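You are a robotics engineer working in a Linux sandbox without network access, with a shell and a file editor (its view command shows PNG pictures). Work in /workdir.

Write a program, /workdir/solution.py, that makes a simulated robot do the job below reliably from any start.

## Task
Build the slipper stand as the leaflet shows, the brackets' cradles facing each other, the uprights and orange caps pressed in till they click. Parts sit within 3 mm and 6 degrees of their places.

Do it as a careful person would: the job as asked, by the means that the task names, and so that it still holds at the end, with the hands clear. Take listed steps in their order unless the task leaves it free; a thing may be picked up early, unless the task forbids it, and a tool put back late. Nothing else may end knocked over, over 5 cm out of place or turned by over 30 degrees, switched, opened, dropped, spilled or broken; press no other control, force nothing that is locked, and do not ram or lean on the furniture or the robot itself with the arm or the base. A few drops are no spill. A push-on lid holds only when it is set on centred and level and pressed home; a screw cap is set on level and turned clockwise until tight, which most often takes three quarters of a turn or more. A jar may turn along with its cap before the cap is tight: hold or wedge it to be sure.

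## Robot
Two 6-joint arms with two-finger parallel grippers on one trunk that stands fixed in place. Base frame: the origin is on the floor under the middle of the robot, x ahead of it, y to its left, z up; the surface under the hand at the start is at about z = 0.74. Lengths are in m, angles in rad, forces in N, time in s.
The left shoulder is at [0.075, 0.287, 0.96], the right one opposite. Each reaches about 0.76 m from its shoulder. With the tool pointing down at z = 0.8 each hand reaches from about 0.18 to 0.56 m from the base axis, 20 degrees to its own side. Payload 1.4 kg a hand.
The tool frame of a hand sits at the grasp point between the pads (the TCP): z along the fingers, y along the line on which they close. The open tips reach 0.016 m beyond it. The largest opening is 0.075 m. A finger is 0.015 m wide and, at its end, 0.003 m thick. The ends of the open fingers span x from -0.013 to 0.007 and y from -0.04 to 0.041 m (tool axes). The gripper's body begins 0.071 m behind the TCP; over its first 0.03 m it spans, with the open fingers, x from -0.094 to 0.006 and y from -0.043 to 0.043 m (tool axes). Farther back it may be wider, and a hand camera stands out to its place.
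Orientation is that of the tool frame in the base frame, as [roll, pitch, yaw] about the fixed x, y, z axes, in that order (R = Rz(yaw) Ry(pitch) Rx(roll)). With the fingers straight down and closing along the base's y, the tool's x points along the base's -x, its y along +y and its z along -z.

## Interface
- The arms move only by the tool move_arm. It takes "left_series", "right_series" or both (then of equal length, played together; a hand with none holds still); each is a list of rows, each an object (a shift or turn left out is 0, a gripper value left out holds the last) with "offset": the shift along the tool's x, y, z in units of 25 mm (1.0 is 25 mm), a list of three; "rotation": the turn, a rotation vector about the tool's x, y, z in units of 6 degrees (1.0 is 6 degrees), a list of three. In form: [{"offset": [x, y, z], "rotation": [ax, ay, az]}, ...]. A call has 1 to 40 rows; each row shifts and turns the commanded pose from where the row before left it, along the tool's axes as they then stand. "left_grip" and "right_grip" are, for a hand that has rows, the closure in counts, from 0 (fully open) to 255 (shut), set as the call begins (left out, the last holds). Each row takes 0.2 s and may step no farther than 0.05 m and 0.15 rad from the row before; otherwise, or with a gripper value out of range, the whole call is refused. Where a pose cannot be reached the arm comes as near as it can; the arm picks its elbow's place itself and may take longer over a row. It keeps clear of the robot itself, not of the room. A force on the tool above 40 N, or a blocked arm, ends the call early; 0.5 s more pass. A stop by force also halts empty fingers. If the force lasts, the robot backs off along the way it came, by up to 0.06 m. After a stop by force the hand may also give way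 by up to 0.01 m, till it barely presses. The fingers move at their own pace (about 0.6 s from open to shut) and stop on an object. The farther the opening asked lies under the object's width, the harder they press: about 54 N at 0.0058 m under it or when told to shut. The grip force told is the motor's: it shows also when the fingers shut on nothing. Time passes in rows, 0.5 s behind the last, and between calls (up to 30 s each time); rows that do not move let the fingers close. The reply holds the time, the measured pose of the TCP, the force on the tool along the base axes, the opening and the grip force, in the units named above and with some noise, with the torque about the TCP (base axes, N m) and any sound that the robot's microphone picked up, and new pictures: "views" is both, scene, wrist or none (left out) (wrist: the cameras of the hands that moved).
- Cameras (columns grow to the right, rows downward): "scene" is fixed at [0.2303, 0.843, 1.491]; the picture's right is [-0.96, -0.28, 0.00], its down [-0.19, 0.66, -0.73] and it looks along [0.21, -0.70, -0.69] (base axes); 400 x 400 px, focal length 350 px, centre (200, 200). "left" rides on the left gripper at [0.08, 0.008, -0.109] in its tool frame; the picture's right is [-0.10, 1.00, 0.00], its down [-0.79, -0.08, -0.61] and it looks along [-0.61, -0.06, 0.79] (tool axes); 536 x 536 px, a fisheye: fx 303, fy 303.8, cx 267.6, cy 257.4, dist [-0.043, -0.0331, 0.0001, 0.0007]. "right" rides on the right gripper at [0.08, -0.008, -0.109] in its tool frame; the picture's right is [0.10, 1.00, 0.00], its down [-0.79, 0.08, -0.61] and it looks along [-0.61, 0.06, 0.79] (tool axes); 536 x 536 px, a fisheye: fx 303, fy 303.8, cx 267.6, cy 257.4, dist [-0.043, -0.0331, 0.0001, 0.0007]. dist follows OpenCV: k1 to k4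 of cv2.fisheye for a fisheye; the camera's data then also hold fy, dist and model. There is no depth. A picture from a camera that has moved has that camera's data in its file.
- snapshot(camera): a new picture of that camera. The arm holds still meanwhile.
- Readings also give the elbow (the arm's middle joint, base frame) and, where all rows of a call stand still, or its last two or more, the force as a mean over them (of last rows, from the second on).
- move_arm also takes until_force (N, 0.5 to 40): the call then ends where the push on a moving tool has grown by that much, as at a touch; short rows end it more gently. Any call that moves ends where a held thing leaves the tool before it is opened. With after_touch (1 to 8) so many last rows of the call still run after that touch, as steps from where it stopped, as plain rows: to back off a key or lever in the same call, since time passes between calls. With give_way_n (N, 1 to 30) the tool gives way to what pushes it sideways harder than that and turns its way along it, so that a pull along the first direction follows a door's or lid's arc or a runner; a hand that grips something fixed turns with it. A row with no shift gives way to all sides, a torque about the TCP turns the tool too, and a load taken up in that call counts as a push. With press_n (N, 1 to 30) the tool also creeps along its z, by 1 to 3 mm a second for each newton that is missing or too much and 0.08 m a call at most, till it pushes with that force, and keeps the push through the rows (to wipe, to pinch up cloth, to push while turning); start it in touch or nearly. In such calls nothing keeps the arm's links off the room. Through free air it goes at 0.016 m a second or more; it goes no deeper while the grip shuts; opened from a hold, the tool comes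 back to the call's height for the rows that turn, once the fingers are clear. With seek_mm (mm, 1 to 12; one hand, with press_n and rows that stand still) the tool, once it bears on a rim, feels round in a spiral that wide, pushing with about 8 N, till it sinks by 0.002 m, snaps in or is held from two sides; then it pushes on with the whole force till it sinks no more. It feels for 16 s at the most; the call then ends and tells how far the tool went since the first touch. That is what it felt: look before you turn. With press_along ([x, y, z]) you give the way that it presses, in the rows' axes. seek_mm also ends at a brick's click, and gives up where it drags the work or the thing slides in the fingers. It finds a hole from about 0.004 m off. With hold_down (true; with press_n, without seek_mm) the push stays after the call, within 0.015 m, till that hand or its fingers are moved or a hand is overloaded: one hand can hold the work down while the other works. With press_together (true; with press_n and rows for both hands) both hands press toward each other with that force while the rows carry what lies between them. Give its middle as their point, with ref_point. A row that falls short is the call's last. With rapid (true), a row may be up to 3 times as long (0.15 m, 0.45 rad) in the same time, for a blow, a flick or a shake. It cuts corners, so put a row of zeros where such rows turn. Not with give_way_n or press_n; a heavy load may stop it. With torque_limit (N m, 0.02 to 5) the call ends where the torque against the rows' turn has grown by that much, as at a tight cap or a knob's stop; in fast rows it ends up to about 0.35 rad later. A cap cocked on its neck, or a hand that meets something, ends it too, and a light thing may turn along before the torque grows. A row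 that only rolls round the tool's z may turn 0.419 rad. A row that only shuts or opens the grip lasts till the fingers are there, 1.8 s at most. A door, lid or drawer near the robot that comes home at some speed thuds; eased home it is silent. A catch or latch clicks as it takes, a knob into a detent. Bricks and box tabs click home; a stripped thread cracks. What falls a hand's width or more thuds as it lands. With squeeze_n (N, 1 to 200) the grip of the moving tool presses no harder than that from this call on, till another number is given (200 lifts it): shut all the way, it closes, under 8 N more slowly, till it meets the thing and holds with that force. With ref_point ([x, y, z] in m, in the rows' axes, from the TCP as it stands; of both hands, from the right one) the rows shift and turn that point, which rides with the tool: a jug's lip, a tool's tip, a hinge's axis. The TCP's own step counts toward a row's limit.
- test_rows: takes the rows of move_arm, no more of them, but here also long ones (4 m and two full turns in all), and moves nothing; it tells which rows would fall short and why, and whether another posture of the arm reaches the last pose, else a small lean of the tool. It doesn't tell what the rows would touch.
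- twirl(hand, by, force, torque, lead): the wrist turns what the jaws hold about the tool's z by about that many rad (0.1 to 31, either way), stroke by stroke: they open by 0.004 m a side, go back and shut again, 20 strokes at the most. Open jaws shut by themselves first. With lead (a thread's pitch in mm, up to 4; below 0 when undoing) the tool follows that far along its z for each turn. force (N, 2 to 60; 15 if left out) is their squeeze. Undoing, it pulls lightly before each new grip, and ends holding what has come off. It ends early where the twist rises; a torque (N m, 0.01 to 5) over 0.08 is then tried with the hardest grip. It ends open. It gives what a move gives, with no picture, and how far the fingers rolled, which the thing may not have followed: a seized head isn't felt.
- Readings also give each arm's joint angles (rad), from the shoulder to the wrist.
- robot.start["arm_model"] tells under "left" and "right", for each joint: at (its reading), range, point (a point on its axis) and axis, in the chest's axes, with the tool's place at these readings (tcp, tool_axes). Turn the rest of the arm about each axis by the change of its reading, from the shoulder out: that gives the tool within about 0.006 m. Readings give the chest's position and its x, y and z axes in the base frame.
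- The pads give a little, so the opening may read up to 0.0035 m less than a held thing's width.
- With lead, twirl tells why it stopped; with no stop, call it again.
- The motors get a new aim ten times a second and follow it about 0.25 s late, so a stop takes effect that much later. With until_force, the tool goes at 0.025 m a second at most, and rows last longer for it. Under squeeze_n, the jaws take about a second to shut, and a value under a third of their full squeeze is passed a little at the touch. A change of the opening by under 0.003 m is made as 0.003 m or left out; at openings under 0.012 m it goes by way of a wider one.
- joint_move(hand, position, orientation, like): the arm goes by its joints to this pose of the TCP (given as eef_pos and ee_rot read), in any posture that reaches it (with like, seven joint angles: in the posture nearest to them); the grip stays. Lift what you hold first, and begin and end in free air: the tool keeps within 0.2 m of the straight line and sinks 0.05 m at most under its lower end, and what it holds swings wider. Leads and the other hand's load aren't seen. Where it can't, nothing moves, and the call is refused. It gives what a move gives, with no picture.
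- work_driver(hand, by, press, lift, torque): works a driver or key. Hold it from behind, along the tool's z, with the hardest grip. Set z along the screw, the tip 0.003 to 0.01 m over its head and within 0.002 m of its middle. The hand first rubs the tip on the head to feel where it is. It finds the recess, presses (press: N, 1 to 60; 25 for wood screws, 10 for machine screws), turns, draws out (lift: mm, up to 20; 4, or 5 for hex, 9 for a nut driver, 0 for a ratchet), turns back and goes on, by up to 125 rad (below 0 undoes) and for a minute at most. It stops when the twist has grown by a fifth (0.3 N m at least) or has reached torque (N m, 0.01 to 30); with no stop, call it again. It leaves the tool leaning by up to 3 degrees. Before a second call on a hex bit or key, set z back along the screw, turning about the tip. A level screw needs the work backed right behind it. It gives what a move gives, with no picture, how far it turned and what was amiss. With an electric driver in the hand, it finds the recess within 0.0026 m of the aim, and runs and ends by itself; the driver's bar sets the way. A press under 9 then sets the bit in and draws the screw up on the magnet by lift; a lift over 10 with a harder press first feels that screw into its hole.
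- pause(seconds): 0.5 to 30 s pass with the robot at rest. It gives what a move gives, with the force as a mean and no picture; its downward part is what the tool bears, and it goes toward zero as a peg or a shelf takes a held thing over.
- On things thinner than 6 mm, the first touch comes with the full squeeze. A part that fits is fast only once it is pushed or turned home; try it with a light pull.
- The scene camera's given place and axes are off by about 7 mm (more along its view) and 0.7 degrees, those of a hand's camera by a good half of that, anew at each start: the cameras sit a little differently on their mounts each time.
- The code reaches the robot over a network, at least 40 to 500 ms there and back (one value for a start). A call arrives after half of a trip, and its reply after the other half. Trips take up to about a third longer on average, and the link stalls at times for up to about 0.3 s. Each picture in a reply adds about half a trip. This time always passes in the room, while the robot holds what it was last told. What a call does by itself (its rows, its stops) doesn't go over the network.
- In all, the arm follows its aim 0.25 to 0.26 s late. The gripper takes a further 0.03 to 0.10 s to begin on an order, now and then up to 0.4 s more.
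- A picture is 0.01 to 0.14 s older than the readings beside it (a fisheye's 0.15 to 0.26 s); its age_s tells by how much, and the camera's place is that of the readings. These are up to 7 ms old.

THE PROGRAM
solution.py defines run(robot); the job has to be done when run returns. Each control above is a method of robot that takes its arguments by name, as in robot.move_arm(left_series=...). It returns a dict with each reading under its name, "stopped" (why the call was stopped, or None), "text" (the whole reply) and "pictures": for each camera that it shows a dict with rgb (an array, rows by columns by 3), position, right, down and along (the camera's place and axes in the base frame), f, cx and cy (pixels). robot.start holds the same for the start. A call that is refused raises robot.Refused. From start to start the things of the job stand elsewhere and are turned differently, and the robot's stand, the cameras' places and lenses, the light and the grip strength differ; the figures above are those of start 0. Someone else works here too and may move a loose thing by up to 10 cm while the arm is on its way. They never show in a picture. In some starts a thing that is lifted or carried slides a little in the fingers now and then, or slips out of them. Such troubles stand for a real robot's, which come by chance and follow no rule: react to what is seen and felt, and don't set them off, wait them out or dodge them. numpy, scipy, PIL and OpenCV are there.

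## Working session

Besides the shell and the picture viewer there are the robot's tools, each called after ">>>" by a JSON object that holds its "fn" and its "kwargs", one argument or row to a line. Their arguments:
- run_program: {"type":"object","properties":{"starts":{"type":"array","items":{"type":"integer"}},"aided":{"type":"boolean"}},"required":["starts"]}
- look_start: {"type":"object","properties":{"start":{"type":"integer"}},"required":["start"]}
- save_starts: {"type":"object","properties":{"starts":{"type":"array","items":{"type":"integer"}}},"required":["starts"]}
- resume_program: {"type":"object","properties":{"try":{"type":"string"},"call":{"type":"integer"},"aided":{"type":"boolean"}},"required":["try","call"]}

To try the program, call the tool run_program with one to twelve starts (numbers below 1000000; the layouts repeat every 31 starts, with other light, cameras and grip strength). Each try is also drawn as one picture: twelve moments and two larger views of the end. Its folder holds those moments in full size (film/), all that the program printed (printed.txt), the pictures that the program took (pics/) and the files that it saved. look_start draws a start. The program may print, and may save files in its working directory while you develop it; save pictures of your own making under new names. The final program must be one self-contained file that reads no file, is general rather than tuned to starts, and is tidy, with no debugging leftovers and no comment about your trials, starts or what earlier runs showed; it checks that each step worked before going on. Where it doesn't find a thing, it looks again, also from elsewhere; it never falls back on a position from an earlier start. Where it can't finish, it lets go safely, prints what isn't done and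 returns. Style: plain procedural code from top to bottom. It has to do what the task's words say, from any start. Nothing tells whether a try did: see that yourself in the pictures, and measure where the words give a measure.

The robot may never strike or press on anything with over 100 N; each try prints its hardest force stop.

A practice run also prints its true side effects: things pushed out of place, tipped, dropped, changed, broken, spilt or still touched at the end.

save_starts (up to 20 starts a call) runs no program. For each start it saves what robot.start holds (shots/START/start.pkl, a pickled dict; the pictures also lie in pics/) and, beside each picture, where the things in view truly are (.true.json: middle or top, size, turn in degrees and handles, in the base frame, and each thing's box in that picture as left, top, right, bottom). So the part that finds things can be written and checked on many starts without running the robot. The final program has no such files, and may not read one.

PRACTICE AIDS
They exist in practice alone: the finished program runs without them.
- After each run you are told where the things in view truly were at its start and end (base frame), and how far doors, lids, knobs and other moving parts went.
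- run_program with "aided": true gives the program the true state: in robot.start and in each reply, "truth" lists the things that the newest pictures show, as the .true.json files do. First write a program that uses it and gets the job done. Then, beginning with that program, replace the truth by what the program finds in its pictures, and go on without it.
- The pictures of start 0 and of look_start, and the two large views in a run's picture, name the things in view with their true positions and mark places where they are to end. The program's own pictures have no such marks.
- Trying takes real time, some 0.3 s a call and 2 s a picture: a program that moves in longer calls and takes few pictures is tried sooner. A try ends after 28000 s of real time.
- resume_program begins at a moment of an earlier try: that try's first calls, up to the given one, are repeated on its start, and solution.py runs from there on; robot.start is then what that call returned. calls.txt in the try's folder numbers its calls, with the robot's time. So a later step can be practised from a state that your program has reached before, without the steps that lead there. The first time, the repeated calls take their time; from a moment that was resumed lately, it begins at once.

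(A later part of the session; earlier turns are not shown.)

```bash
cd /workdir && cat src/8_handle.py
```

```text
# ---------------------------------------------------------------- handling

SLACKS = {kind: np.r_[np.array(place) / 1000, np.array(turn) * DEG] for kind, place, turn in (
    ('tube', (0.5, 0.5, 1.5), (0.8, 0.8, 4)), ('bracket', (0.5, 0.5, 1.5), (1, 0.5, 0.25)),
    ('rod', (1, 0.6, 1.5), (0.4, 4, 0.4)), ('cap', (0.5, 0.5, 1.5), (2, 2, 5)), ('hand', (1, 1, 1), (1.5, 1.5, 2)))}
# How far above its place a part may be and yet be guided by its seat.
ENGAGED = {'tube': 0.012, 'bracket': 0.007, 'rod': 0.007, 'cap': 0.006}
TOPS = {'tube': 0.075 * Z, 'cap': 0.008 * Z}
# A picture tells little of how far away a tip is, so the later tries at a seat aim farther off and nearer.
TRIES = np.array([0, 0, -2, 2, -4, 4, 0, -6, 6, 0]) / 1000
ROD_SLOPE = 5 * DEG
MOST_LEAD = 0.215


def is_held(arm):
    """Whether the part is still between the fingers; if not, it is lost."""
    part = arm['held']
    if part is not None and arm['width'] < 0.004:
        lose(part)
        arm['held'] = None
    return arm['held'] is not None


def withdraw(arm, opening):
    send(arm, [arm['aim']] * 3, opening)
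    return glide(arm, backed(tool_of(arm), 0.05))


def pick(arm, part, grasp):
    """Takes a part and lifts it; says whether the hand has it."""
    width, origin = float(thickness(part['kind'], inv(grasp))), np.zeros(3)
    part.update(fresh=False, firm=False)
    if not travel(arm, backed(part['pose'] @ grasp, 0.05), width + 0.016):
        return False
    for distance in (0.022, 0.008):
        if not look(arm, part)['sure'] or is_missing(part):
            return False
        glide(arm, backed(part['pose'] @ grasp, distance))
    settle(arm, backed(part['pose'] @ grasp, 0.006), origin, 2 * SLACKS['hand'])
    settle(arm, part['pose'] @ grasp, origin, SLACKS['hand'], 4)
    if not is_pressing(arm):
        send(arm, [arm['aim']] * 4, 0)
    if abs(arm['width'] + 0.001 - width) > 0.004:
        withdraw(arm, width + 0.016)
        return False
    look(arm, part)
    offset = untwist(inv(tool_of(arm)) @ part['pose'] @ grasp) * (1, 0, 1, 0, 1, 0)
    part.update(arm=arm, hold=twist(offset) @ inv(grasp), taken=twist(offset) @ inv(grasp), rides=False)
    arm['held'] = part
    glide(arm, raised(tool_of(arm), 0.04), 0.008)
    return is_held(arm)


def lower(arm, goal, tip, slack, depth):
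    """Goes down to just past the goal in small steps, till the part is held up. Close over the rim it waits till it
    is centred; in the hole it lets that guide it."""
    stalls = waits = 0
    for _ in range(24):
        miss = miss_of(arm, goal, tip)
        gap = -miss[2] - depth
        if miss[2] > 0.001 or stalls >= (4 if abs(gap) > 0.002 and -miss[2] > 0.006 else 2):
            break
        wait = depth and 0.0005 < gap < 0.005 and waits < 4 and norm(miss[:2] / slack[:2]) > 1.8
        step = miss * np.r_[[gap > -0.002] * 2, 1, 1, 1, 1]
        step[2] = 0 if wait else -0.003 if gap > -0.003 else -0.005
        if not nudge(arm, step, tip, slack if wait else np.r_[slack[:2], 0.0008, slack[3:]]):
            break
        waits += wait
        stalls = stalls + 1 if not wait and miss_of(arm, goal, tip)[2] < miss[2] + 0.001 else 0


def push(arm, force, point):
    """Bears down at a point on the tool, by commanding each joint as far on as it will give under that force.
    Says whether the arm could: too long a lead counts as a blocked arm."""
    give = jacobian(arm, arm['q'], carry(tool_of(arm), [point])[0])[2] * -force / STIFFNESS
    arm['sense'] = np.clip(give / 0.01, -1, 1)
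    aim = arm['q'] + give + lag_of(arm, arm['sense'])
    lead = norm((tool_of(arm, aim) - tool_of(arm))[:3, 3])
    return lead < MOST_LEAD and aim[2] > 0.4 and send(arm, np.linspace(arm['aim'], aim, 3)[1:])


def press(arm, point, forces, stray):
    """Presses harder and harder till there is a click or the point strays; says whether it clicked."""
    start = tool_of(arm)
    for force in forces:
        miss = miss_of(arm, start, point)
        if 'snap' in arm['heard'] or norm(miss[:2]) > stray or miss[2] > 0.03 or norm(miss[3:]) > 5 * DEG:
            break
        if not push(arm, force, point):
            break
    return 'snap' in arm['heard']


def tipped(T, short, angle):
    """A rod's pose, drawn back from the wall at its tip, with the other end raised."""
    tip, axis = carry(T, [TIPS['rod']])[0], T[:3, 2]
    return pose(tip + short * axis, angle * np.cross(axis, Z)) @ pose(-tip) @ T


def feel(part, view, rise):
    """A part that stands on a rim is higher by rise than was thought; the picture then tells how far out it is."""
    tool = tool_of(part['arm'])
    T = tried(part, raised(place_of(part), rise), pose(tool[:3, 3]), spread((2, 2, 0.2), 0.5), [view], (8, 5, 3))[1]
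    part['hold'] = part['taken'] = inv(tool) @ T


def put(arm, part, seat):
    """Takes the held part to a seat and lowers it in, a rod with its tip first; says whether it went in.
    What has to click there is pressed."""
    kind, depth = part['kind'], seat['depth']
    slack = SLACKS[kind] if depth else 2 * SLACKS['hand']

    def goal(height):
        T = tipped(seat_pose(seat), 0.005, ROD_SLOPE) if kind == 'rod' and seat['final'] else seat_pose(seat)
        return pose(aside + height * Z) @ T @ inv(part['hold'])

    def tip():
        return carry(part['hold'], [TIPS[kind]])[0]

    def height():
        return -miss_of(arm, goal(0), tip())[2]

    arm['heard'] = ''
    for attempt, farther in enumerate(TRIES):
        sight = unit((carry(tool_of(arm), [tip()])[0] - camera_of(arm, arm['q'])[:3, 3]) * (1, 1, 0))
        aside = farther * sight + RANDOM.normal(0, 0.001 * (attempt > 5), 3) * (1, 1, 0)
        if attempt == 0 or norm(miss_of(arm, goal(depth + 0.012), tip())[:3]) > 0.02:
            look(arm)
            seat.update(suited(arm, seat)[1])
            if not travel(arm, goal(depth + 0.02)) and is_held(arm):
                continue
            if is_held(arm) and look(arm)['sure']:
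                glide(arm, goal(depth + 0.009), 0.006)
        if not is_held(arm):
            return False
        if not look(arm)['stand' if seat['rides'] else 'sure']:
            glide(arm, raised(tool_of(arm), 0.04))
            continue
        settle(arm, goal(depth + 0.007), tip(), slack * (3, 3, 3, 1.5, 1.5, 1.5), 4)
        lower(arm, goal(0.002 if kind == 'rod' else 0 if seat['final'] or not depth else 0.005), tip(), slack, depth)
        if not depth or not is_held(arm):
            return is_held(arm)
        if kind != 'rod' and (seat['final'] or height() > ENGAGED[kind]):
            press(arm, tip(), (5, 9), 0.012)
            if seat['final'] and kind in TOPS and height() < ENGAGED[kind]:
                press(arm, tip(), range(13, 30, 3), 0.008)
            push(arm, 0, tip())
        if 'snap' in arm['heard'] or not is_held(arm):
            return is_held(arm)
        view = look(arm)
        astray = norm(miss_of(arm, goal(0), tip())[:2] - aside[:2])
        if -0.008 < height() < ENGAGED[kind] and astray < (0.006 if kind == 'rod' else 0.011):
            return True
        if kind in TOPS and view['sure'] and -0.004 < height() - depth < 0.015:
            feel(part, view, depth - 0.0003 - height())
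        glide(arm, raised(tool_of(arm), depth + 0.008 - height()), 0.006)
    return False


def lay_down(arm, seat):
    """Slides a rod's tip up to the wall of its cradle, and lowers the other end into the cradle opposite."""
    for angle in (ROD_SLOPE, 0):
        glide(arm, raised(tipped(seat_pose(seat), -0.004, angle), 0.001) @ inv(arm['held']['hold']), 0.004)


def let_go(arm, seat):
    """Opens the fingers, draws back and looks. The part rests as its seat makes it, about where it was held."""
    part, T = arm['held'], seat_pose(seat)
    push(arm, 0, np.zeros(3))
    off = untwist(inv(pose(T[:3, 3])) @ place_of(part) @ inv(T) @ pose(T[:3, 3]))
    if norm(off[:3]) < 0.015:
        off *= (0, 0, part['kind'] != 'rod' and off[2] > 0.002, 0, 0, 0) if seat['depth'] else (1, 1, 0, 0, 0, 1)
    part.update(pose=shifted(pose(T[:3, 3]), off) @ T, arm=None, rides=seat['rides'], clicked='snap' in arm['heard'],
                doubted=False)
    part['stops'].append(T[:3, 3])
    arm['held'] = None
    withdraw(arm, arm['width'] + 0.016)
    part['fresh'] = look(arm, part)['sure'] and not is_missing(part)


def set_aside(arm, seats):
    """Leaves the held part in one of these seats or in some other free one."""
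    part = arm['held']
    for _, seat in sorted((suited(arm, s) for s in seats + half_way_seats(part)), key=first)[:3]:
        if put(arm, part, seat) or not is_held(arm):
            break
    if is_held(arm):
        let_go(arm, seat)


def make_move(move):
    """Takes a part to a seat, or, where it won't go in, sets it down elsewhere."""
    arm, part, seat = move['arm'], move['part'], move['seat']
    home = new_seat(part['pose'], DEPTHS[part['kind']] * part['firm'])
    if not pick(arm, part, move['grasp']):
        arm['failures'].append(home['pose'][:3, 3])
    elif put(arm, part, seat):
        if seat['final'] and part['kind'] == 'rod':
            lay_down(arm, seat)
        if is_held(arm):
            let_go(arm, seat)
    elif is_held(arm):
        arm['failures'].append(seat_pose(seat)[:3, 3])
        set_aside(arm, [home])


def press_home(part):
    """Presses a part that stands in its seat down with the tips of the shut fingers, till it clicks."""
    def top():
        return pose(carry(part['pose'], [TOPS[part['kind']]])[0])

    turns, ways = aimed(*(grid(np.arange(-120, 121, 10), np.arange(10, 46, 5)) * DEG).T) @ pose(-TOE), []
    for arm in ARMS.values():
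        tools = top() @ turns
        q = joints_for(arm, np.array([tools, raised(tools, 0.03)]))
        cost = strain(arm, q).sum(0) + 30 * (1 + tools[:, 2, 2]) + 20 * q[0, :, 4] ** 2 + 0.5 * arm['parked']
        cost[clearance(arm_balls(arm, q[0], 0), obstacles(arm, part))[0] < 0.003] = np.inf
        ways.append((cost.min(), arm, turns[cost.argmin()]))
    cost, arm, turn = min(ways, key=first)
    part['fresh'] = False
    if np.isinf(cost) or not travel(arm, raised(top() @ turn, 0.03)):
        return
    send(arm, [arm['aim']] * 2, 0)
    for height in (0.014, 0.007):
        if not look(arm, part)['sure'] or is_missing(part):
            return
        glide(arm, raised(top() @ turn, height), 0.006)
    settle(arm, raised(top() @ turn, 0.006), TOE, SLACKS['hand'] * (1, 1, 2, 2, 2, 2))
    arm['heard'] = ''
    lower(arm, raised(top() @ turn, -0.004), TOE, SLACKS['hand'], 0.006)
    part['presses'] += 1
    part['clicked'] = press(arm, TOE, range(8, 37, 4), 0.0045) or part['presses'] > 3
    push(arm, 0, TOE)
    glide(arm, raised(tool_of(arm), 0.03))


def shove(part):
    """Pushes a part that can't be taken where it lies a little way into the open, with the shut fingers."""
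    cost, arm, start, way = best_shove(part)
    part['fresh'] = False
    if np.isinf(cost) or not travel(arm, raised(start, 0.04)):
        return
    send(arm, [arm['aim']] * 2, 0)
    for height in (0.018, 0.004):
        if not look(arm, part)['sure'] or is_missing(part):
            return
        glide(arm, raised(start, height), 0.006)
    for share in np.linspace(0, 1, 6):
        settle(arm, pose(share * way) @ start, TOE, 3 * SLACKS['hand'], 2)
    part['pose'] = pose(0.5 * way) @ part['pose']
    glide(arm, raised(pose(-0.1 * way) @ tool_of(arm), 0.04))


# ---------------------------------------------------------------- the job

def take_stock(kind):
    """Marks as done the parts of a kind that are home; returns the seats that are still to be filled."""
    seats = []
    for seat in final_seats(kind):
        for part in (p for p in PARTS if p['kind'] == kind and not p['done']):
            if part['clicked'] if kind in TOPS else part['fresh']:
                if sits_in(part, seat, 0.02 if part['clicked'] else 0.004):
                    part.update(done=True, rides=True, firm=kind != 'rod')
                    part['pose'] = seat_pose(seat) if part['firm'] else part['pose']
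        if not any(p['kind'] == kind and p['done'] and sits_in(p, seat, 0.02) for p in PARTS):
            seats.append(seat)
    return seats


def survey(kind):
    """Looks at both ends of the stand and takes back what isn't seen in its place; says whether all parts of the
    kind are. The rods only lie in their cradles, so they are checked again with the caps."""
    parts = [p for p in PARTS if p['kind'] == kind]
    for y in (-0.1, 0.1) if ARMS['left']['parked'] else (0.1, -0.1):
        for view in view_of(carry(PARTS[0]['pose'], [(0, y, parts[0]['pose'][2, 3])])[0], 0.25):
            for part in parts + [p for p in PARTS if (kind, p['kind']) == ('cap', 'rod') and p['done']]:
                count, found = tried(part, part['pose'], *leeway(part), [view], (3, 2.5))[2]
                if count > 20 and found < (0.25 if part['clicked'] or part['doubted'] else 0.55) * count:
                    part.update(done=False, fresh=False, firm=False, clicked=False, doubted=True)
    return all(part['done'] for part in parts)


def fit_all(kind):
    """Brings all parts of a kind home; says whether that worked."""
    for _ in range(36):
        if not take_stock(kind) and survey(kind):
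            return True
        seats = take_stock(kind)
        if not seats:
            continue
        parts = [p for p in PARTS if p['kind'] == kind and not p['done']]
        known = [p for p in parts if p['pose'] is not None]
        lost = [p for p in parts if p['pose'] is None and p['searches'] < (1 if known else 2)]
        standing = [p for p in known if kind in TOPS and sits_in(p, seats[0], ENGAGED[kind])]
        if lost:
            search(lost[0])
        elif standing:
            press_home(standing[0]) if standing[0]['fresh'] else inspect(standing[0])
        elif known:
            move = best_move(known, seats[0])
            if not move['part']['fresh']:
                inspect(move['part'])
            elif np.isfinite(move['cost']):
                make_move(move)
            else:
                RANDOM.shuffle(SPOTS, axis=1)
                shove(known[RANDOM.integers(len(known))])
        else:
            break
    return not take_stock(kind)


def get_bearings(robot):
    """Finds the board and the parts, and lets each hand learn where it truly is."""
    for hand in ('left', 'right'):
        ARMS[hand] = new_arm(robot, hand)
    PARTS.clear()
    new_part('bottom', pose(STAND_X * X))
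    for x, y in HOLDERS:
        new_part('tube', pose((x, y, 0.075)))
    for y in FORKS:
        new_part('rod', pose((0, y, 0.016), Y * np.pi / 2))
    for kind in ['bracket'] * 2 + ['cap'] * 4:
        new_part(kind)
    board, score = find_board(*scene_picture(robot.start))
    for arm in ARMS.values():
        arm['board'] = board
    for arm in ARMS.values():
        park(arm)
    board, score = max((board, score), find_board(*scene_picture(robot.snapshot(camera='scene'))), key=lambda b: b[1])
    for arm in ARMS.values():
        arm['board'] = board
    for point, distance in (((0, 0.22, 0), 0.33), ((0, 0.33, 0), 0.26), ((-0.08, 0.2, 0), 0.22)):
        view_of(np.array(point), distance)
    pick_out([view for point, distance in (((0, -0.2, 0), 0.33), ((-0.08, -0.36, 0), 0.3), ((0.1, -0.33, 0), 0.3))
              for view in view_of(np.array(point), distance)])


def clear_hands():
    """Sets down what a hand still holds, and takes both arms out of the way."""
    for arm in ARMS.values():
        if is_held(arm):
            set_aside(arm, [])
        park(arm)


def unfinished():
    return [kind for kind in ('tube', 'bracket', 'rod', 'cap') if take_stock(kind)]


def run(robot):
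    get_bearings(robot)
    for _ in range(7):
        if not unfinished() or not fit_all(unfinished()[0]):
            break
    clear_hands()
    for kind in unfinished():
        print(f'Not done: {len(take_stock(kind))} of the {kind}s are not in their places.')
    if not unfinished():
        print('The stand is built.')
```

```bash
cd /workdir && cat src/6_plan.py
```

```text
# ---------------------------------------------------------------- room to move

def beads(a, b, radius, spacing):
    """Balls (x, y, z, radius) along a line."""
    points = np.linspace(a, b, int(np.ceil(norm(np.subtract(b, a)) / spacing)) + 1)
    return np.c_[points, np.broadcast_to(radius, len(points))]


def finger_balls():
    rows = []
    for z in (0.013, 0.008, 0.002, -0.005, -0.013, -0.023, -0.034, -0.046, -0.058):
        x0, x1, inner, outer = (np.interp(-z, -FINGER[:, 0], column) for column in FINGER.T[1:])
        thick, thin = (outer - inner) / 2, (min(outer, 0.006) - inner) / 2
        row = beads((x1 - thick, inner + thick, z), (x0 + thin, inner + thin, z), 0, 0.005 + 0.7 * thick)
        row[:, 3] = np.linspace(thick, thin, len(row)) * 1.15
        rows.append(row)
    return np.vstack(rows + [beads((-0.082, 0.011, -0.068), (-0.005, 0.011, -0.068), 0.014, 0.016)])


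FINGER_BALLS = finger_balls()
LINK_BALLS = {2: beads((-0.06, 0, 0.08), (-0.06, 0, 0.245), 0.046, 0.04),
              3: np.array([(-0.058, 0, 0.074, 0.046)]),
              6: np.vstack([np.c_[grid(np.linspace(-0.08, -0.008, 5), np.linspace(-0.034, 0.034, 5), [-0.082]),
                                  np.full(25, 0.02)],
                            beads((-0.044, 0, -0.115), (-0.044, 0, -0.19), 0.036, 0.025),
                            beads((-0.005, 0, -0.122), (0.06, 0, -0.12), 0.012, 0.014), [(0.088, 0, -0.119, 0.026)]])}
PART_BALLS = {'tube': beads(-0.0685 * Z, 0.0685 * Z, 0.007, 0.01),
              'rod': beads(-0.147 * Z, 0.147 * Z, 0.0065, 0.012),
              'cap': np.array([(0, 0, 0, 0.012), (0, 0, -0.011, 0.005)]),
              'bracket': np.vstack([beads((-0.095, 0, z), (0.095, 0, z), 0.013, 0.016) for z in (0.01, 0.028)])}
ROOM = [box((-1, 1), (-1, 1), (-0.1, TABLE_TOP), 0), box((-0.05, 0.5), (0.45, 0.9), (TABLE_TOP, 0.09), 0)]
TRUNK = [box((-0.18, 0.178), (-0.44, 0.44), (0.83, 0.9), 0), cylinder(0.05, 0.9, 1.6, 0),
         cylinder(0.065, 0.9, 1.0, 0, pose((0.065, 0.3, 0))), cylinder(0.065, 0.9, 1.0, 0, pose((0.065, -0.3, 0)))]


def moved_balls(T, balls):
    centres = carry(T, balls[:, :3])
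    return np.concatenate([centres, np.broadcast_to(balls[:, 3:], centres.shape[:-1] + (1,))], -1)


def hand_balls(opening):
    one = FINGER_BALLS + (0, opening / 2, 0, 0)
    return np.vstack([one, one * (1, -1, 1, 1), LINK_BALLS[6]])


def arm_balls(arm, q, opening, load=None):
    """Balls that fill the forearm, the hand and what it holds."""
    F, hand = true_frames(arm, q), hand_balls(opening)
    if load is not None:
        hand = np.vstack([hand, moved_balls(load['hold'], PART_BALLS[load['kind']])])
    return np.concatenate([moved_balls(F[6], hand)] + [moved_balls(F[k], LINK_BALLS[k]) for k in (2, 3)], -2)


def obstacles(arm, but=None):
    """What is in an arm's way. A part that has gone out of sight may still be where it was."""
    parts = [(SHAPES[p['kind']], T) for p in PARTS for T in (p['pose'], p['ghost'])
             if T is not None and p['arm'] is None and p is not but]
    return [(BOARD[:1] + BOARD[2:] + ROOM, np.eye(4)), (TRUNK, base_of(arm))] + parts


def clearance(balls, bodies, horizon=0.02):
    """For each set of balls, its least gap to the bodies and a measure of how hemmed in it is."""
    flat = balls.reshape(-1, 4).astype(np.float32)
    low, high = (np.ascontiguousarray((flat[:, :3] + side * (flat[:, 3:] + horizon)).T) for side in (-1, 1))
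    least, crowding = np.full(balls[..., 0, 0].size, horizon), np.zeros(balls[..., 0, 0].size)
    for shape, T in bodies:
        for s in (s for s in shape if s['stuff'] != HOLE):
            corners = carry(T, s['corners']).astype(np.float32)
            a, b = corners.min(0), corners.max(0)
            near = np.flatnonzero((low[2] < b[2]) & (low[1] < b[1]) & (high[1] > a[1]))
            near = near[(low[0, near] < b[0]) & (high[0, near] > a[0]) & (high[2, near] > a[2])]
            if len(near):
                planes = (s['planes'] @ inv(T)).astype(np.float32)
                gap = np.full(len(least), horizon, np.float32)
                np.minimum.at(gap, near // balls.shape[-2],
                              (planes[:, :3] @ flat[near, :3].T + planes[:, 3:]).max(0) - flat[near, 3])
                least = np.minimum(least, gap)
                crowding += np.exp(-np.maximum(gap, 0) / 0.004) - np.exp(-horizon / 0.004)
    return least.reshape(balls.shape[:-2]), crowding.reshape(balls.shape[:-2])


def wrist_reach(q):
    """How far out from the base's axis the wrist is."""
    return 0.264 * np.sin(q[..., 1]) + 0.252 * np.sin(q[..., 1] + q[..., 2] - 0.24) + 0.074 * np.sin(q[..., 1:4].sum(-1))


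def strain(arm, q):
    """How awkward joint angles are; infinite out of range, with a straight elbow or the wrist over the base."""
    low, high = np.maximum(arm['limits'][:, 0], (-1.7, -0.9, 0.42, -9, -1.3, -9)), arm['limits'][:, 1]
    room = np.minimum(q - low, np.minimum(high, (1.7, 9, 2.85, 9, 1.3, 9)) - q)
    cost = 2 * np.exp(-np.maximum(room, 0) / 0.12).sum(-1) + 0.4 * q[..., 4] ** 2 + 0.15 * q[..., 5] ** 2
    cost = cost + np.exp((0.08 - wrist_reach(q)) / 0.03) + 6 * np.exp((0.42 - q[..., 2]) / 0.15)
    return np.where((room.min(-1) > 0.07) & (wrist_reach(q) > 0.08), cost, np.inf)


def route(arm, goal, opening):
    """Rows of joint angles that lead to the goal with room to spare, or None."""
    start, bodies = arm['q'], obstacles(arm)
    lifts = np.array([(0, -1, 0, 0, 0, 0), (0, 0, -1, 1, 0, 0), (0, -1, 0.6, 0.4, 0, 0), (0, 0, 0, -1, 0, 0)])
    best = (-np.inf, None)
    for size in (0.08, 0.16, 0.25, 0.35, 0.45, 0.55, 0.65, 0.75):
        vias = np.array([start, goal]) + size * (RANDOM.random((14, 2, 4)) * (1, 1, 1, 0.5) @ lifts
                                                 + RANDOM.normal(0, 0.15, (14, 2, 6)))
        vias[::2] += RANDOM.uniform(0, 0.4, (7, 2, 1)) * np.array([goal - start, start - goal])
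        vias = np.clip(vias, arm['limits'][:, 0] + 0.08, arm['limits'][:, 1] - 0.08)
        vias[..., 2] = np.maximum(vias[..., 2], 0.45)
        paths = []
        for corners in [[start, goal]] * (best[1] is None) + [[start, *via, goal] for via in vias]:
            counts = (np.abs(np.diff(corners, axis=0)) * (12, 11, 10, 7, 6, 6)).sum(1) * 1.5
            paths.append(np.vstack([start, eased(corners, counts)]))
        paths.sort(key=len)
        balls = arm_balls(arm, np.vstack(paths), opening, arm['held'])
        cuts = np.cumsum([len(p) for p in paths])[:-1]
        for path, gap, tips in zip(paths, np.split(clearance(balls, bodies, 0.03)[0], cuts),
                                   np.split(balls[:, 0, :3], cuts)):
            wanted = np.min([gap[end] - 0.002 + 0.2 * norm(tips - tips[end], axis=1) for end in (0, -1)], 0)
            spare = (gap - np.minimum(wanted, 0.025)).min()
            free = gap.min() > min(0.003, gap[0] - 0.001) and wrist_reach(path).min() > min(0.06, wrist_reach(start) - 0.005)
            if spare > best[0] and free:
                best = (spare, np.vstack([path[2:-1:2], path[-1:]]))
            if best[0] >= 0:
                return best[1]
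    return best[1]


def travel(arm, goal, opening=None):
    """Takes the tool to a pose, round whatever is in the way. The other arm gets out of the way first."""
    for other in ARMS.values():
        if other is not arm and not other['parked']:
            park(other)
    path = route(arm, joints_for(arm, goal), max(arm['width'], opening or 0))
    return path is not None and follow(arm, path, opening)


def park(arm):
    side = 1 if arm['hand'] == 'left' else -1
    path = route(arm, np.array([side * 0.45, -0.3, 1.75, 1.2, 0, 0]), arm['width'])
    arm['parked'] = path is not None and follow(arm, path)


def aimed(yaw, pitch):
    """The tool's turn for fingers that point down, tilted forward by pitch, the camera on the near side."""
    return spin(Z, yaw) @ spin(Y, np.pi - pitch)


def viewpoint(arm, point, distance, variety=0):
    """The cost and pose of the tool with which its camera best sees a point; variety is a random share of the cost."""
    turns, sight = aimed(*(grid(np.arange(-120, 121, 10), np.arange(-30, 61, 10)) * DEG).T), unit(Z - 0.25 * X)
    tools = pose(point) @ turns @ pose(-arm['mount'][:3, 3] - distance * sight)
    q = joints_for(arm, tools)
    cost = strain(arm, q) + 6 * (1 + tools[:, 2, :3] @ sight) + variety * RANDOM.random(len(q))
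    cost[clearance(arm_balls(arm, q, arm['width'], arm['held']), obstacles(arm), 0.03)[0] < 0.02] = np.inf
    return cost.min(), tools[cost.argmin()]


# ---------------------------------------------------------------- grasps

def round_grasps(places, depth, step):
    """Grasps of a round part by the place on its axis and the slant (first index) and the side (second)."""
    holds = grid(places, np.arange(-180, 180, step) * DEG)
    return (pose(holds[:, None, :1] * Z) @ aimed(np.arange(0, 360, 10) * DEG, holds[:, 1:]) @ pose(-depth * Z))


def cap_grasps():
    """Across the head, or from end to end."""
    ends = [pose(-0.004 * Z) @ spin(Z, np.arange(0, 360, 10) * DEG) @ spin(X, roll) @ pose(-depth * Z)
            for roll in (-np.pi / 2, np.pi / 2) for depth in (0.007, 0.011)]
    return np.concatenate([round_grasps([0.0035, -0.003], 0.01, 10), ends])


def bracket_grasps():
    """Across the width or the height from any side, and, to roll it, by a cradle or a sleeve."""
    x, slant, side = grid(np.linspace(-0.05, 0.05, 5), np.arange(-60, 61, 10) * DEG, (0, np.pi)).T
    grasps = [pose(np.outer(x, X) + place) @ spin(X, roll * DEG) @ aimed(side, slant) @ pose(-depth * Z)
              for place, roll, depth in (((0, -0.002, 0.014), 0, 0.005), ((0, -0.002, 0.008), 180, 0.005),
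                                         ((0, 0, 0.0175), -90, 0.008), ((0, 0, 0.0175), 90, 0.008))]
    for xs, y, z in ((CRADLES[1:3], -0.0075, 0.029), ((-HALF_DEPTH, HALF_DEPTH), 0, 0.04)):
        x, slant, side = grid(xs, np.arange(-130, 131, 10) * DEG, (-np.pi / 2, np.pi / 2)).T
        grasps += [pose(np.outer(x, X) + (0, y, z)) @ aimed(side, slant) @ pose(-0.011 * Z)]
    return np.concatenate(grasps)[:, None]


GRASPS = {'tube': round_grasps(np.linspace(-0.06, 0.06, 9), 0.003, 10),
          'rod': round_grasps(np.linspace(-0.1, -0.04, 4), 0.004, 10),
          'cap': cap_grasps(),
          'bracket': bracket_grasps()}


def thickness(kind, hold):
    """A part's width between the fingers; hold is its pose in the tool's frame."""
    if kind == 'bracket':
        return hold[..., 1, :3] ** 2 @ (0.022, 0.0215, 0.027)
    return {'tube': 0.013, 'rod': 0.012, 'cap': 0.0236}[kind]


def raised(T, height):
    return pose(height * Z) @ T


def backed(T, distance):
    """A tool pose drawn back, between straight up and along the fingers."""
    return pose(distance * unit(Z - T[..., :3, 2])) @ T


def grasp_costs(arm, part, seat, grasps):
    """For each way of holding it, the cost of the best grasp of the part in a seat, and that grasp.
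    Where the arm has failed before, the costs are higher and the choice varies."""
    kind, T = part['kind'], seat_pose(seat)
    tools, cost = T @ grasps, np.full(grasps.shape[:2], np.inf)
    tip = carry(inv(grasps[:, 0]), [TIPS[kind]])
    in_sight = unit(carry(inv(arm['mount']), tip))[..., 2] > np.cos((47 if seat['depth'] else 75) * DEG)
    good = in_sight & (tools[..., 2, 2] < 0.2)
    if kind == 'bracket' and seat['depth']:
        good &= np.abs(grasps[..., 2, 1]) + np.abs(grasps[..., 0, 1]) < 0.5
    if good.any():
        cost[good] = (1.5 * (1 + tools[good][:, 2, 2]) ** 2 + 2 * np.exp(4 * tools[good][:, 2, :3] @ arm['mount'][:3, 2])
                      + strain(arm, joints_for(arm, tools[good])))
    failures = sum(norm(place - T[:3, 3]) < 0.012 for place in arm['failures'])
    cost += 12 * norm(tip, axis=-1) + failures * RANDOM.uniform(3, 7, cost.shape)
    opening = np.min(thickness(kind, inv(grasps))) + 0.016
    bodies = obstacles(arm, part) + [(SHAPES[kind], T)]
    for way, weight in ((raised(tools, 0.04), 0), (backed(tools, 0.05), 1), (tools, 2),
                        (backed(tools, 0.022), 1)):
        good = np.isfinite(cost)
        if good.any():
            q = joints_for(arm, way[good])
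            cost[good] += 0.2 * strain(arm, q)
            if weight:
                gap, crowding = clearance(arm_balls(arm, q, opening), bodies)
                cost[good] += np.where(gap > 0.0012, weight * crowding, np.inf)
    return cost.min(1), grasps[np.arange(len(grasps)), cost.argmin(1)]


# ---------------------------------------------------------------- seats

# An upside-down bracket is set down at this slant, from which it falls on its back.
TOPPLING = pose(0.0375 * Z, -135 * DEG * X)
SHOVE = 0.045
SPOTS = RANDOM.uniform((-0.15, -0.42, -np.pi), (0.1, 0.2, np.pi), (3, 3000, 3))


def new_seat(T, depth=0, rides=False):
    """A place for a part, which goes in by depth from above. One that rides is given in the bottom's frame."""
    return dict(pose=T, depth=depth, rides=rides, final=False)


def seat_pose(seat):
    return PARTS[0]['pose'] @ seat['pose'] if seat['rides'] else seat['pose']


def final_seats(kind):
    """The places of a kind of part in the stand, in the order of work: left before right, far before near."""
    corners = grid([HALF_WIDTH, -HALF_WIDTH], [HALF_DEPTH, -HALF_DEPTH])[:, ::-1]
    places = {'tube': [pose((x, y, SOCKET_TOP - DEPTHS['tube'] + 0.075)) for x, y in corners],
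              'bracket': [pose((0, -HALF_WIDTH, BRACKET_Z), np.pi * Z), pose((0, HALF_WIDTH, BRACKET_Z))],
              'rod': [pose((x, 0, BRACKET_Z + 0.0213), X * np.pi / 2) for x in CRADLES],
              'cap': [pose((x, y, BRACKET_Z + 0.0452)) for x, y in corners]}
    return [new_seat(T, DEPTHS[kind], True) for T in places[kind]]


def sits_in(part, seat, height):
    """Whether a part is in a seat, with both its ends less than height above their places."""
    if part['pose'] is None or part['arm'] is not None:
        return False
    ends, places = (carry(T, ENDS[part['kind']]) for T in (part['pose'], seat_pose(seat)))
    ways = [ends, ends[::-1]] if part['kind'] == 'rod' else [ends]
    return any((np.abs(way - places) < (0.008, 0.008, height)).all() for way in ways)


def half_way_seats(part):
    """Free seats in which a part can be left, to be taken anew or by the other hand."""
    kind = part['kind']
    seats = [] if kind == 'rod' else final_seats(kind)
    if kind == 'bracket':
        seats += [new_seat(s['pose'] @ spin(Z, np.pi), s['depth'], True) for s in seats]
    others = [p['pose'][:3, 3] for p in PARTS if p is not part and p['pose'] is not None]
    seats = [s for s in seats if norm(others - seat_pose(s)[:3, 3], axis=1).min() > 0.02]
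    as_it_lies = max(RESTS[kind], key=lambda rest: rest[2, :3] @ place_of(part)[2, :3])
    rests = {'tube': [], 'rod': [], 'bracket': RESTS[kind][:1], 'cap': RESTS[kind][:2]}[kind]
    if kind != 'tube' or as_it_lies[2, 2] < 0.5:
        rests = rests + [as_it_lies]
    if kind == 'bracket' and as_it_lies[2, 2] < -0.5:
        rests = [TOPPLING, as_it_lies]
    for rest, spots in zip(rests, SPOTS):
        places = pose(spots * (1, 1, 0), spots * Z) @ rest
        balls = moved_balls(places, PART_BALLS[kind])
        bodies = obstacles(ARMS['left'], part)[1:] + [(BOARD[2:], np.eye(4))]
        gap = clearance(np.concatenate([balls, balls + (0, 0, 0.02, 0)], 1), bodies)[0]
        free = (np.abs(balls[..., :2]) < (0.16, 0.43)).all((1, 2)) & (gap > (0.018 if kind == 'cap' else 0.01))
        for stop in part['stops']:
            free &= norm(places[:, :3, 3] - stop, axis=1) > 0.005
        seats += [new_seat(T) for T in places[free][:40 if kind == 'cap' else 70]]
    return seats


def next_move(part, goal, half_way):
    """The first of the moves that take a part to its goal most easily, straight or by the half-way seats."""
    turns = [np.eye(4), spin(X, np.pi)] if part['kind'] == 'rod' else [np.eye(4)]
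    seats = [new_seat(part['pose'] @ turn) for turn in turns]
    seats += [dict(goal, pose=goal['pose'] @ turn, final=True) for turn in turns] + half_way
    table = [[grasp_costs(arm, part, seat, GRASPS[part['kind']]) for arm in ARMS.values()] for seat in seats]
    costs = np.array([[cost for cost, _ in row] for row in table], np.float32).reshape(len(seats), -1)
    steps = np.array([(row + costs).min(1) for row in costs]) + [5 + 100 * seat['depth'] for seat in seats]
    rest = np.array([0 if seat['final'] else 20 if seat['pose'][2, 2] == TOPPLING[2, 2] else np.inf for seat in seats])
    for _ in range(4):
        rest[2 * len(turns):] = np.minimum(rest, (steps + rest).min(1))[2 * len(turns):]
    total = (steps + rest)[:len(turns)]
    a, b = np.unravel_index(total.argmin(), total.shape)
    hand, hold = divmod((costs[a] + costs[b]).argmin(), len(GRASPS[part['kind']]))
    grasp, there = table[a][hand][1][hold], table[b][hand][1][hold]
    return dict(cost=total.min(), part=part, arm=list(ARMS.values())[hand], grasp=turns[a] @ grasp,
                seat=dict(seats[b], pose=seats[b]['pose'] @ there @ inv(turns[a] @ grasp)))


def suited(arm, seat):
    """The cost of setting the held part into a seat, and the seat turned to suit the hand."""
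    part = arm['held']
    turns = spin(Z, np.arange(0, 1 if part['kind'] == 'bracket' else 360, 5) * DEG)
    cost, grasp = grasp_costs(arm, part, seat, (turns @ inv(part['hold']))[None])
    return cost[0], dict(seat, pose=seat['pose'] @ grasp[0] @ part['hold'])


def best_move(parts, goal):
    """The next move towards filling a seat with one of the parts; its cost is infinite if there is none."""
    moves = sorted((next_move(part, goal, []) for part in parts), key=lambda move: move['cost'])
    best = moves[0]
    for move in sorted(moves, key=lambda move: -move['part']['pose'][2, 2]):
        if best['cost'] > (22 if move is moves[0] else 30):
            best = min(best, next_move(move['part'], goal, half_way_seats(move['part'])), key=lambda m: m['cost'])
    return best


def best_shove(part):
    """The cost, the arm, the tool's first pose and the way of the shove that takes a part farthest into the open."""
    balls, bodies = moved_balls(part['pose'], PART_BALLS[part['kind']]), obstacles(ARMS['left'], part)
    yaw, pitch, heading = RANDOM.uniform((-2.1, -0.4, -np.pi), (2.1, 1.4, np.pi), (5000, 3)).T
    ways, met = spin(Z, heading)[:, :3, 0], RANDOM.choice(balls[balls[:, 2] < balls[:, 2].min() + 0.008], len(yaw))
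    tools = pose(met[:, :3] - ways * (met[:, 3:] + 0.011) - 0.15 * met[:, 3:] * Z) @ aimed(yaw, pitch) @ pose(-TOE)
    costs = np.tile(2 * pitch ** 2 + RANDOM.random(len(yaw)), (len(ARMS), 1))
    for share in (0.2, 0.4, 0.7):
        moved = balls + np.pad(share * SHOVE * ways, ((0, 0), (0, 1)))[:, None]
        costs += 10 * (clearance(moved * (1, 1, 1, 0.6), bodies)[0] < 0)
    costs += 6 * clearance(moved + (0, 0, 0.004, 0.004), bodies)[1]
    out = (np.abs(moved[..., :2].mean(1)) / (0.18, 0.52)).max(1)
    costs += np.where(out < 1, 8 * out ** 2, np.inf)
    for arm, cost in zip(ARMS.values(), costs):
        for way, but in ((tools, None), (raised(tools, 0.04), None), (pose(SHOVE / 2 * ways) @ tools, part),
                         (pose(SHOVE * ways) @ tools, part)):
            q = joints_for(arm, way)
            cost += strain(arm, q) / 2
            good = np.isfinite(cost)
            cost[good] += np.where(clearance(arm_balls(arm, q[good], 0), obstacles(arm, but))[0] > 0.0015, 0, np.inf)
    hand, best = np.unravel_index(costs.argmin(), costs.shape)
    return costs.min(), list(ARMS.values())[hand], tools[best], SHOVE * ways[best]
```

```bash
cd /workdir && cat src/5_look.py
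```

```text
# ---------------------------------------------------------------- looking

def scene_picture(reply):
    """The scene camera's view, and its likeness picture without the arms."""
    view = new_view(reply['pictures']['scene'])
    hidden = np.zeros(view['rgb'].shape[:2], np.uint8)
    for arm in ARMS.values():
        F = frames(arm, arm['q'])
        line = [F[1][:3, 3], F[2][:3, 3], F[3][:3, 3], F[4][:3, 3], F[6][:3, 3] - 0.03 * F[6][:3, 2]]
        for point in carry(inv(view['camera']), np.vstack([np.linspace(a, b, 8) for a, b in zip(line, line[1:])])):
            if point[2] > 0.1:
                radius = int(0.065 * view['focal'][0] / point[2])
                cv2.circle(hidden, project(view, point).astype(int).tolist(), radius, 1, -1)
    return view, likeness(view, hidden > 0)


def find_board(view, image):
    """The board's pose in the base frame, from the scene camera, and how well it agrees with the picture."""
    best = np.array([0.45, 0.06, 0])
    for step, counts, blur in ((0.02, (9, 12, 3), 3), (0.005, (4, 4, 4), 1.5)):
        eye = carry(inv(pose((best[0], best[1], 0.752), Z * best[2])), [view['camera'][:3, 3]])[0]
        ways = unit(grid(np.arange(-0.2, 0.22, 0.018), np.arange(-0.48, 0.5, 0.018), [0]) - eye)
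        depth, stuff, _ = cast([(BOARD, np.eye(4)), (SHAPES['bottom'], pose(STAND_X * X))], eye, ways)
        tries = best + grid(*(np.arange(-n, n + 1) for n in counts)) * (step, step, 3 * step)
        boards = pose(tries * (1, 1, 0) + 0.752 * Z, tries * Z)
        pixels = project(view, carry(inv(view['camera']) @ boards, eye + np.minimum(depth, 1.5)[:, None] * ways))
        scores = agreement(cv2.GaussianBlur(image, (0, 0), blur), pixels, stuff)
        best = tries[scores.argmax()]
    return boards[scores.argmax()], scores.max()


def new_part(kind, T=None):
    """A part has a pose (None while it is lost) or an arm that holds it. What stands on the bottom rides with it.
    A fresh part has been made sure of; a firm one sits in a holder and serves as a landmark."""
    PARTS.append(dict(kind=kind, number=len(PARTS) + 1, pose=T, arm=None, hold=None, taken=None, rides=kind == 'bottom',
                      done=kind == 'bottom', fresh=T is not None, firm=T is not None, clicked=False, doubted=False,
                      seen=(0, 0), last=np.array([0, -0.33, 0]), ghost=None, searches=0, losses=0, presses=0, stops=[]))


def place_of(part):
    return part['pose'] if part['arm'] is None else tool_of(part['arm']) @ part['hold']


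def hand_bodies(arm):
    T = tool_of(arm)
    return [(FINGERS[side], T @ pose(Y * side * arm['width'] / 2)) for side in (-1, 1)] + [(PALM, T)]


def known_bodies():
    """The board and the parts by their numbers; lost ones have no shape."""
    return [(BOARD, np.eye(4))] + [([], np.eye(4)) if p['pose'] is None else (SHAPES[p['kind']], place_of(p))
                                   for p in PARTS]


def measure_mount(arm, view):
    """Learns from the outlines of the fingers how the camera sits on the hand."""
    def mount(errors):
        return twist(errors[..., 12:18])

    view['camera'], doubt = camera_of(arm, arm['q']), doubt_of(arm, mount, arm['doubt'])
    reaches = (20, 14, 10, 6, 4, 3) if doubt[2, 2] > 0.002 ** 2 else (6, 4, 3)
    twists, after, _, found = fit([view], hand_bodies(arm), [0, 1], [([0, 1, 2], view['camera'], doubt)], reaches)
    if found.sum() > 60:
        learn(arm, mount, untwist(inv(twist(twists[0]))), doubt, after)
        arm['mount_checks'] += 1


def rough_match(view, bodies, own, pivot, doubt):
    """The twist of the bodies about a pivot with which the picture's dark and wooden areas agree best."""
    pixels = grid(np.arange(4, 536, 7.), np.arange(4, 536, 7.))
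    ways, camera = rays(view, pixels), view['camera']
    hidden = (cast(own, camera[:3, 3], ways @ camera[:3, :3].T)[1] > 0) | ~in_picture(view, pixels)
    hidden = cv2.dilate(hidden.reshape(76, 76).T.astype(np.uint8), np.ones((3, 3), np.uint8))
    image = likeness(view, cv2.resize(hidden, view['rgb'].shape[1::-1], interpolation=cv2.INTER_NEAREST) > 0)
    best, scatter = np.zeros(6), doubt
    for blur in (6, 4, 2.5, 1.5):
        eye, blurred = inv(shifted(pivot, best)) @ camera, cv2.GaussianBlur(image, (0, 0), blur)
        ways = rays(view, RANDOM.uniform(0, 536, (2500, 2))) @ eye[:3, :3].T
        depth, stuff, _ = cast(bodies, eye[:3, 3], ways)
        points, stuff = carry(inv(pivot), eye[:3, 3] + depth[:, None] * ways)[stuff > 0], stuff[stuff > 0]
        for _ in range(3):
            tries = RANDOM.multivariate_normal(best, scatter, 120)
            scores = agreement(blurred, project(view, carry(inv(camera) @ pivot @ twist(tries), points)), stuff)
            elite = tries[np.argsort(scores - 0.001 * (tries @ inv(doubt) * tries).sum(1))[-20:]]
            best, scatter = elite.mean(0), 0.3 * scatter + 1.1 * np.cov(elite.T)
    return best


def leeway(part):
    """The pivot and the covariance of the small moves that a part may have made. A held one may sag."""
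    if part['arm'] is not None:
        tool = tool_of(part['arm'])
        lever, down = norm((place_of(part) - tool)[:2, 3]), tool[2, :3] * (1, 0, 1)
        doubt = spread((0.5, 0.8, 0.5), (0.6, 0.25 + 12 * lever + (part['kind'] == 'bracket'), 0.6))
        return tool, doubt + np.pad(np.outer(down, down), (0, 3)) * 0.0015 ** 2
    T = part['pose']
    if part['kind'] == 'bottom':
        return T, spread((0.5, 0.5, 0.01), (0.003, 0.003, 0.15))
    if part['kind'] == 'tube' and T[2, 2] > 0.9:
        return pose(T[:3, 3] - 0.065 * T[:3, 2]), spread((0.6, 0.6, 0.6 if part['firm'] else 3), (0.7, 0.7, 0.01))
    if part['kind'] == 'rod' and (part['rides'] or part['firm']):
        return pose(T[:3, 3]), spread((1, 1, 0.3), (0.1, 0.1, 0.3))
    if part['kind'] == 'bracket' and part['rides']:
        return T, spread((0.7, 0.7, 3), (0.5, 1.5, 0.3))
    return pose(T[:3, 3]), spread(1.5, 1) if part['rides'] else spread((3, 3, 0.5), (0.5, 0.5, 2))


def tried(part, T, pivot, doubt, views, reaches):
    """Fits a part to the views from a pose. Returns a score, the new pose, and the outline points expected and found."""
    bodies, number = known_bodies(), part['number']
    bodies[number] = SHAPES[part['kind']], T
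    twists, _, count, found = fit(views, bodies, [number], [([number], pivot, doubt)], reaches)
    T = shifted(pivot, twists[0]) @ T
    corners = carry(T, np.vstack([s['corners'] for s in SHAPES[part['kind']]]))
    sunk = -clearance(np.pad(corners, ((0, 0), (0, 1)))[None], [(BOARD[:1] + ROOM[:1], np.eye(4))])[0][0]
    return found[number] - (0.55 + 100 * max(sunk - 0.002, 0)) * count[number], T, (count[number], found[number])


def is_missing(part):
    count, found = part['seen']
    return count > 12 and found < 0.5 * count


def stand_seen():
    """How many outline points of the stand, as far as it is built, were last expected and found."""
    return np.sum([p['seen'] for p in PARTS if p['rides'] and p['firm']], 0)


def locate(arm, view, watched=()):
    """Finds where the camera truly is, and with it the stand, the watched parts and what the hand holds.

    Till the picture agrees well with what is known, it searches ever wider."""
    def camera(errors):
        return camera_of(arm, arm['q'], errors)

    if arm['held'] is not None:
        arm['held']['hold'] = arm['held']['taken']
    view['camera'], view['hand'], bodies = camera(arm['errors']), hand_bodies(arm), known_bodies()
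    world = [0] + [p['number'] for p in PARTS if p['arm'] is None]
    known = [0] + [p['number'] for p in PARTS if p['firm']]
    watched = [p for p in PARTS if p['arm'] is arm or any(p is w for w in watched) and p['pose'] is not None]
    groups = [([p['number'] for p in PARTS if p['rides']], *leeway(PARTS[0]))]
    groups += [([p['number']], *leeway(p)) for p in watched]
    use = sorted(set(known + [p['number'] for p in watched]))
    new, best = not arm['located'], (0,)
    for scale, enough in ((1, 0.9), (3, 0.78), (4, 0.72), (5, 0.7), (10, 0))[2 * new:]:
        widened = arm['doubt'] + (scale - 1) ** 2 / 250 * FIRST_DOUBT * (np.arange(24) < 12)
        doubt, rough = doubt_of(arm, camera, widened), np.zeros(6)
        if scale > 3:
            own = [b for k, b in enumerate(bodies) if k not in world] + view['hand']
            rough = rough_match(view, [bodies[k] for k in world], own, view['camera'], doubt)
        turn = shifted(view['camera'], rough)
        moved = [(s, turn @ T if k in world else T) for k, (s, T) in enumerate(bodies)]
        pivots = [(members, turn @ pivot if members[0] in world else pivot, c * (scale ** 2 if members[0] == 1 else 1))
                  for members, pivot, c in groups]
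        twists, after, count, found = fit([view], moved, use, [(world, view['camera'], doubt)] + pivots,
                                          (16, 12, 9, 7, 5, 3, 2.5)[0 if scale in (3, 5) else 3:])
        share = found[known].sum() / max(count[known].sum(), 80)
        if share > best[0] + 0.01 * scale:
            best = share, widened, twist(twists[0]) @ twist(rough), doubt, after, twists[1:], count, found
        if best[0] > enough:
            break
    view['share'] = best[0]
    if best[0] < (0.68 if new else 0.55):
        return False
    _, arm['doubt'], move, doubt, after, twists, count, found = best
    learn(arm, camera, untwist(inv(move)), doubt, after)
    view['camera'], view['hand'], arm['located'] = camera(arm['errors']), hand_bodies(arm), True
    for (members, pivot, _), six in list(zip(groups, twists))[::-1]:
        for part in (PARTS[k - 1] for k in members):
            part['seen'] = count[part['number']], found[part['number']]
            if found[members].sum() > 0.45 * count[members].sum():
                key, move = ('pose', shifted(pivot, six)) if part['arm'] is None else ('hold', twist(six))
                part[key] = move @ part[key]
    return True


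def follow_slip(part, view):
    """A held part that isn't seen well where it was taken may have slid or swung in the fingers."""
    count, found = part['seen']
    if found < 0.75 * count:
        tool, doubt = leeway(part)
        doubt, T = 4 * doubt + spread((1.5, 0.1, 1.5), (0.5, 2, 0.5)), tool @ part['taken']
        score, T, seen = max((tried(part, pose(-drop * Z) @ T, tool, doubt, [view], reaches) for drop in (0, 0.005)
                              for reaches in ((10, 7, 5, 3, 2.5), (24, 17, 12, 8, 5, 3, 2.5))), key=first)
        if score > max(found - 0.45 * count + 2, 0.1 * seen[0]):
            part.update(hold=inv(tool) @ T, taken=inv(tool) @ T, seen=seen)


def follow_stand(arm, view, watched):
    """A stand that isn't seen where it was may have been pushed; says whether the view found it elsewhere."""
    riders, bodies, start = [p for p in PARTS if p['rides']], known_bodies(), PARTS[0]['pose']
    numbers, places = [p['number'] for p in riders], [p['pose'] for p in riders]
    own = view['hand'] + [bodies[p['number']] for p in PARTS if p['arm'] is arm]
    ground = [box((-0.17, 0.17), (-0.23, 0.23), (TABLE_TOP, 0), WOOD)]
    for distance in (15, 30, 50, 50):
        doubt = spread((distance, distance, 0.01), (0.003, 0.003, distance / 5))
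        rough = shifted(start, rough_match(view, [bodies[k] for k in numbers] + [(ground, start)], own, start, doubt))
        moved = [(s, rough @ T if k in numbers else T) for k, (s, T) in enumerate(bodies)]
        twists, _, count, found = fit([view], moved, numbers, [(numbers, rough @ start, doubt / 25)], (16, 12, 9, 7, 5, 3))
        if found.sum() > max(0.55 * count.sum(), 30):
            for part, T in zip(riders, places):
                part['pose'] = shifted(rough @ start, twists[0]) @ rough @ T
            if locate(arm, view, watched) and stand_seen()[1] > max(0.68 * stand_seen()[0], 40):
                return True
    for part, T in zip(riders, places):
        part['pose'] = T
    return False


def look(arm, *watched):
    view = new_view(arm['robot'].snapshot(camera=arm['hand'])['pictures'][arm['hand']])
    arm['doubt'] = arm['doubt'] + np.diag(np.pad(BACKLASH, (18, 0)) ** 2 / 4)
    if arm['held'] is None and arm['mount_checks'] < 3 and arm['width'] < 0.04:
        measure_mount(arm, view)
    view['sure'] = locate(arm, view, watched)
    view['stand'] = view['sure'] and stand_seen()[1] > 0.5 * (stand_seen()[0] - 20)
    if arm['located'] and not view['stand'] and follow_stand(arm, view, watched):
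        view.update(sure=True, stand=True)
    if view['sure'] and arm['held'] is not None:
        follow_slip(arm['held'], view)
    return view
```

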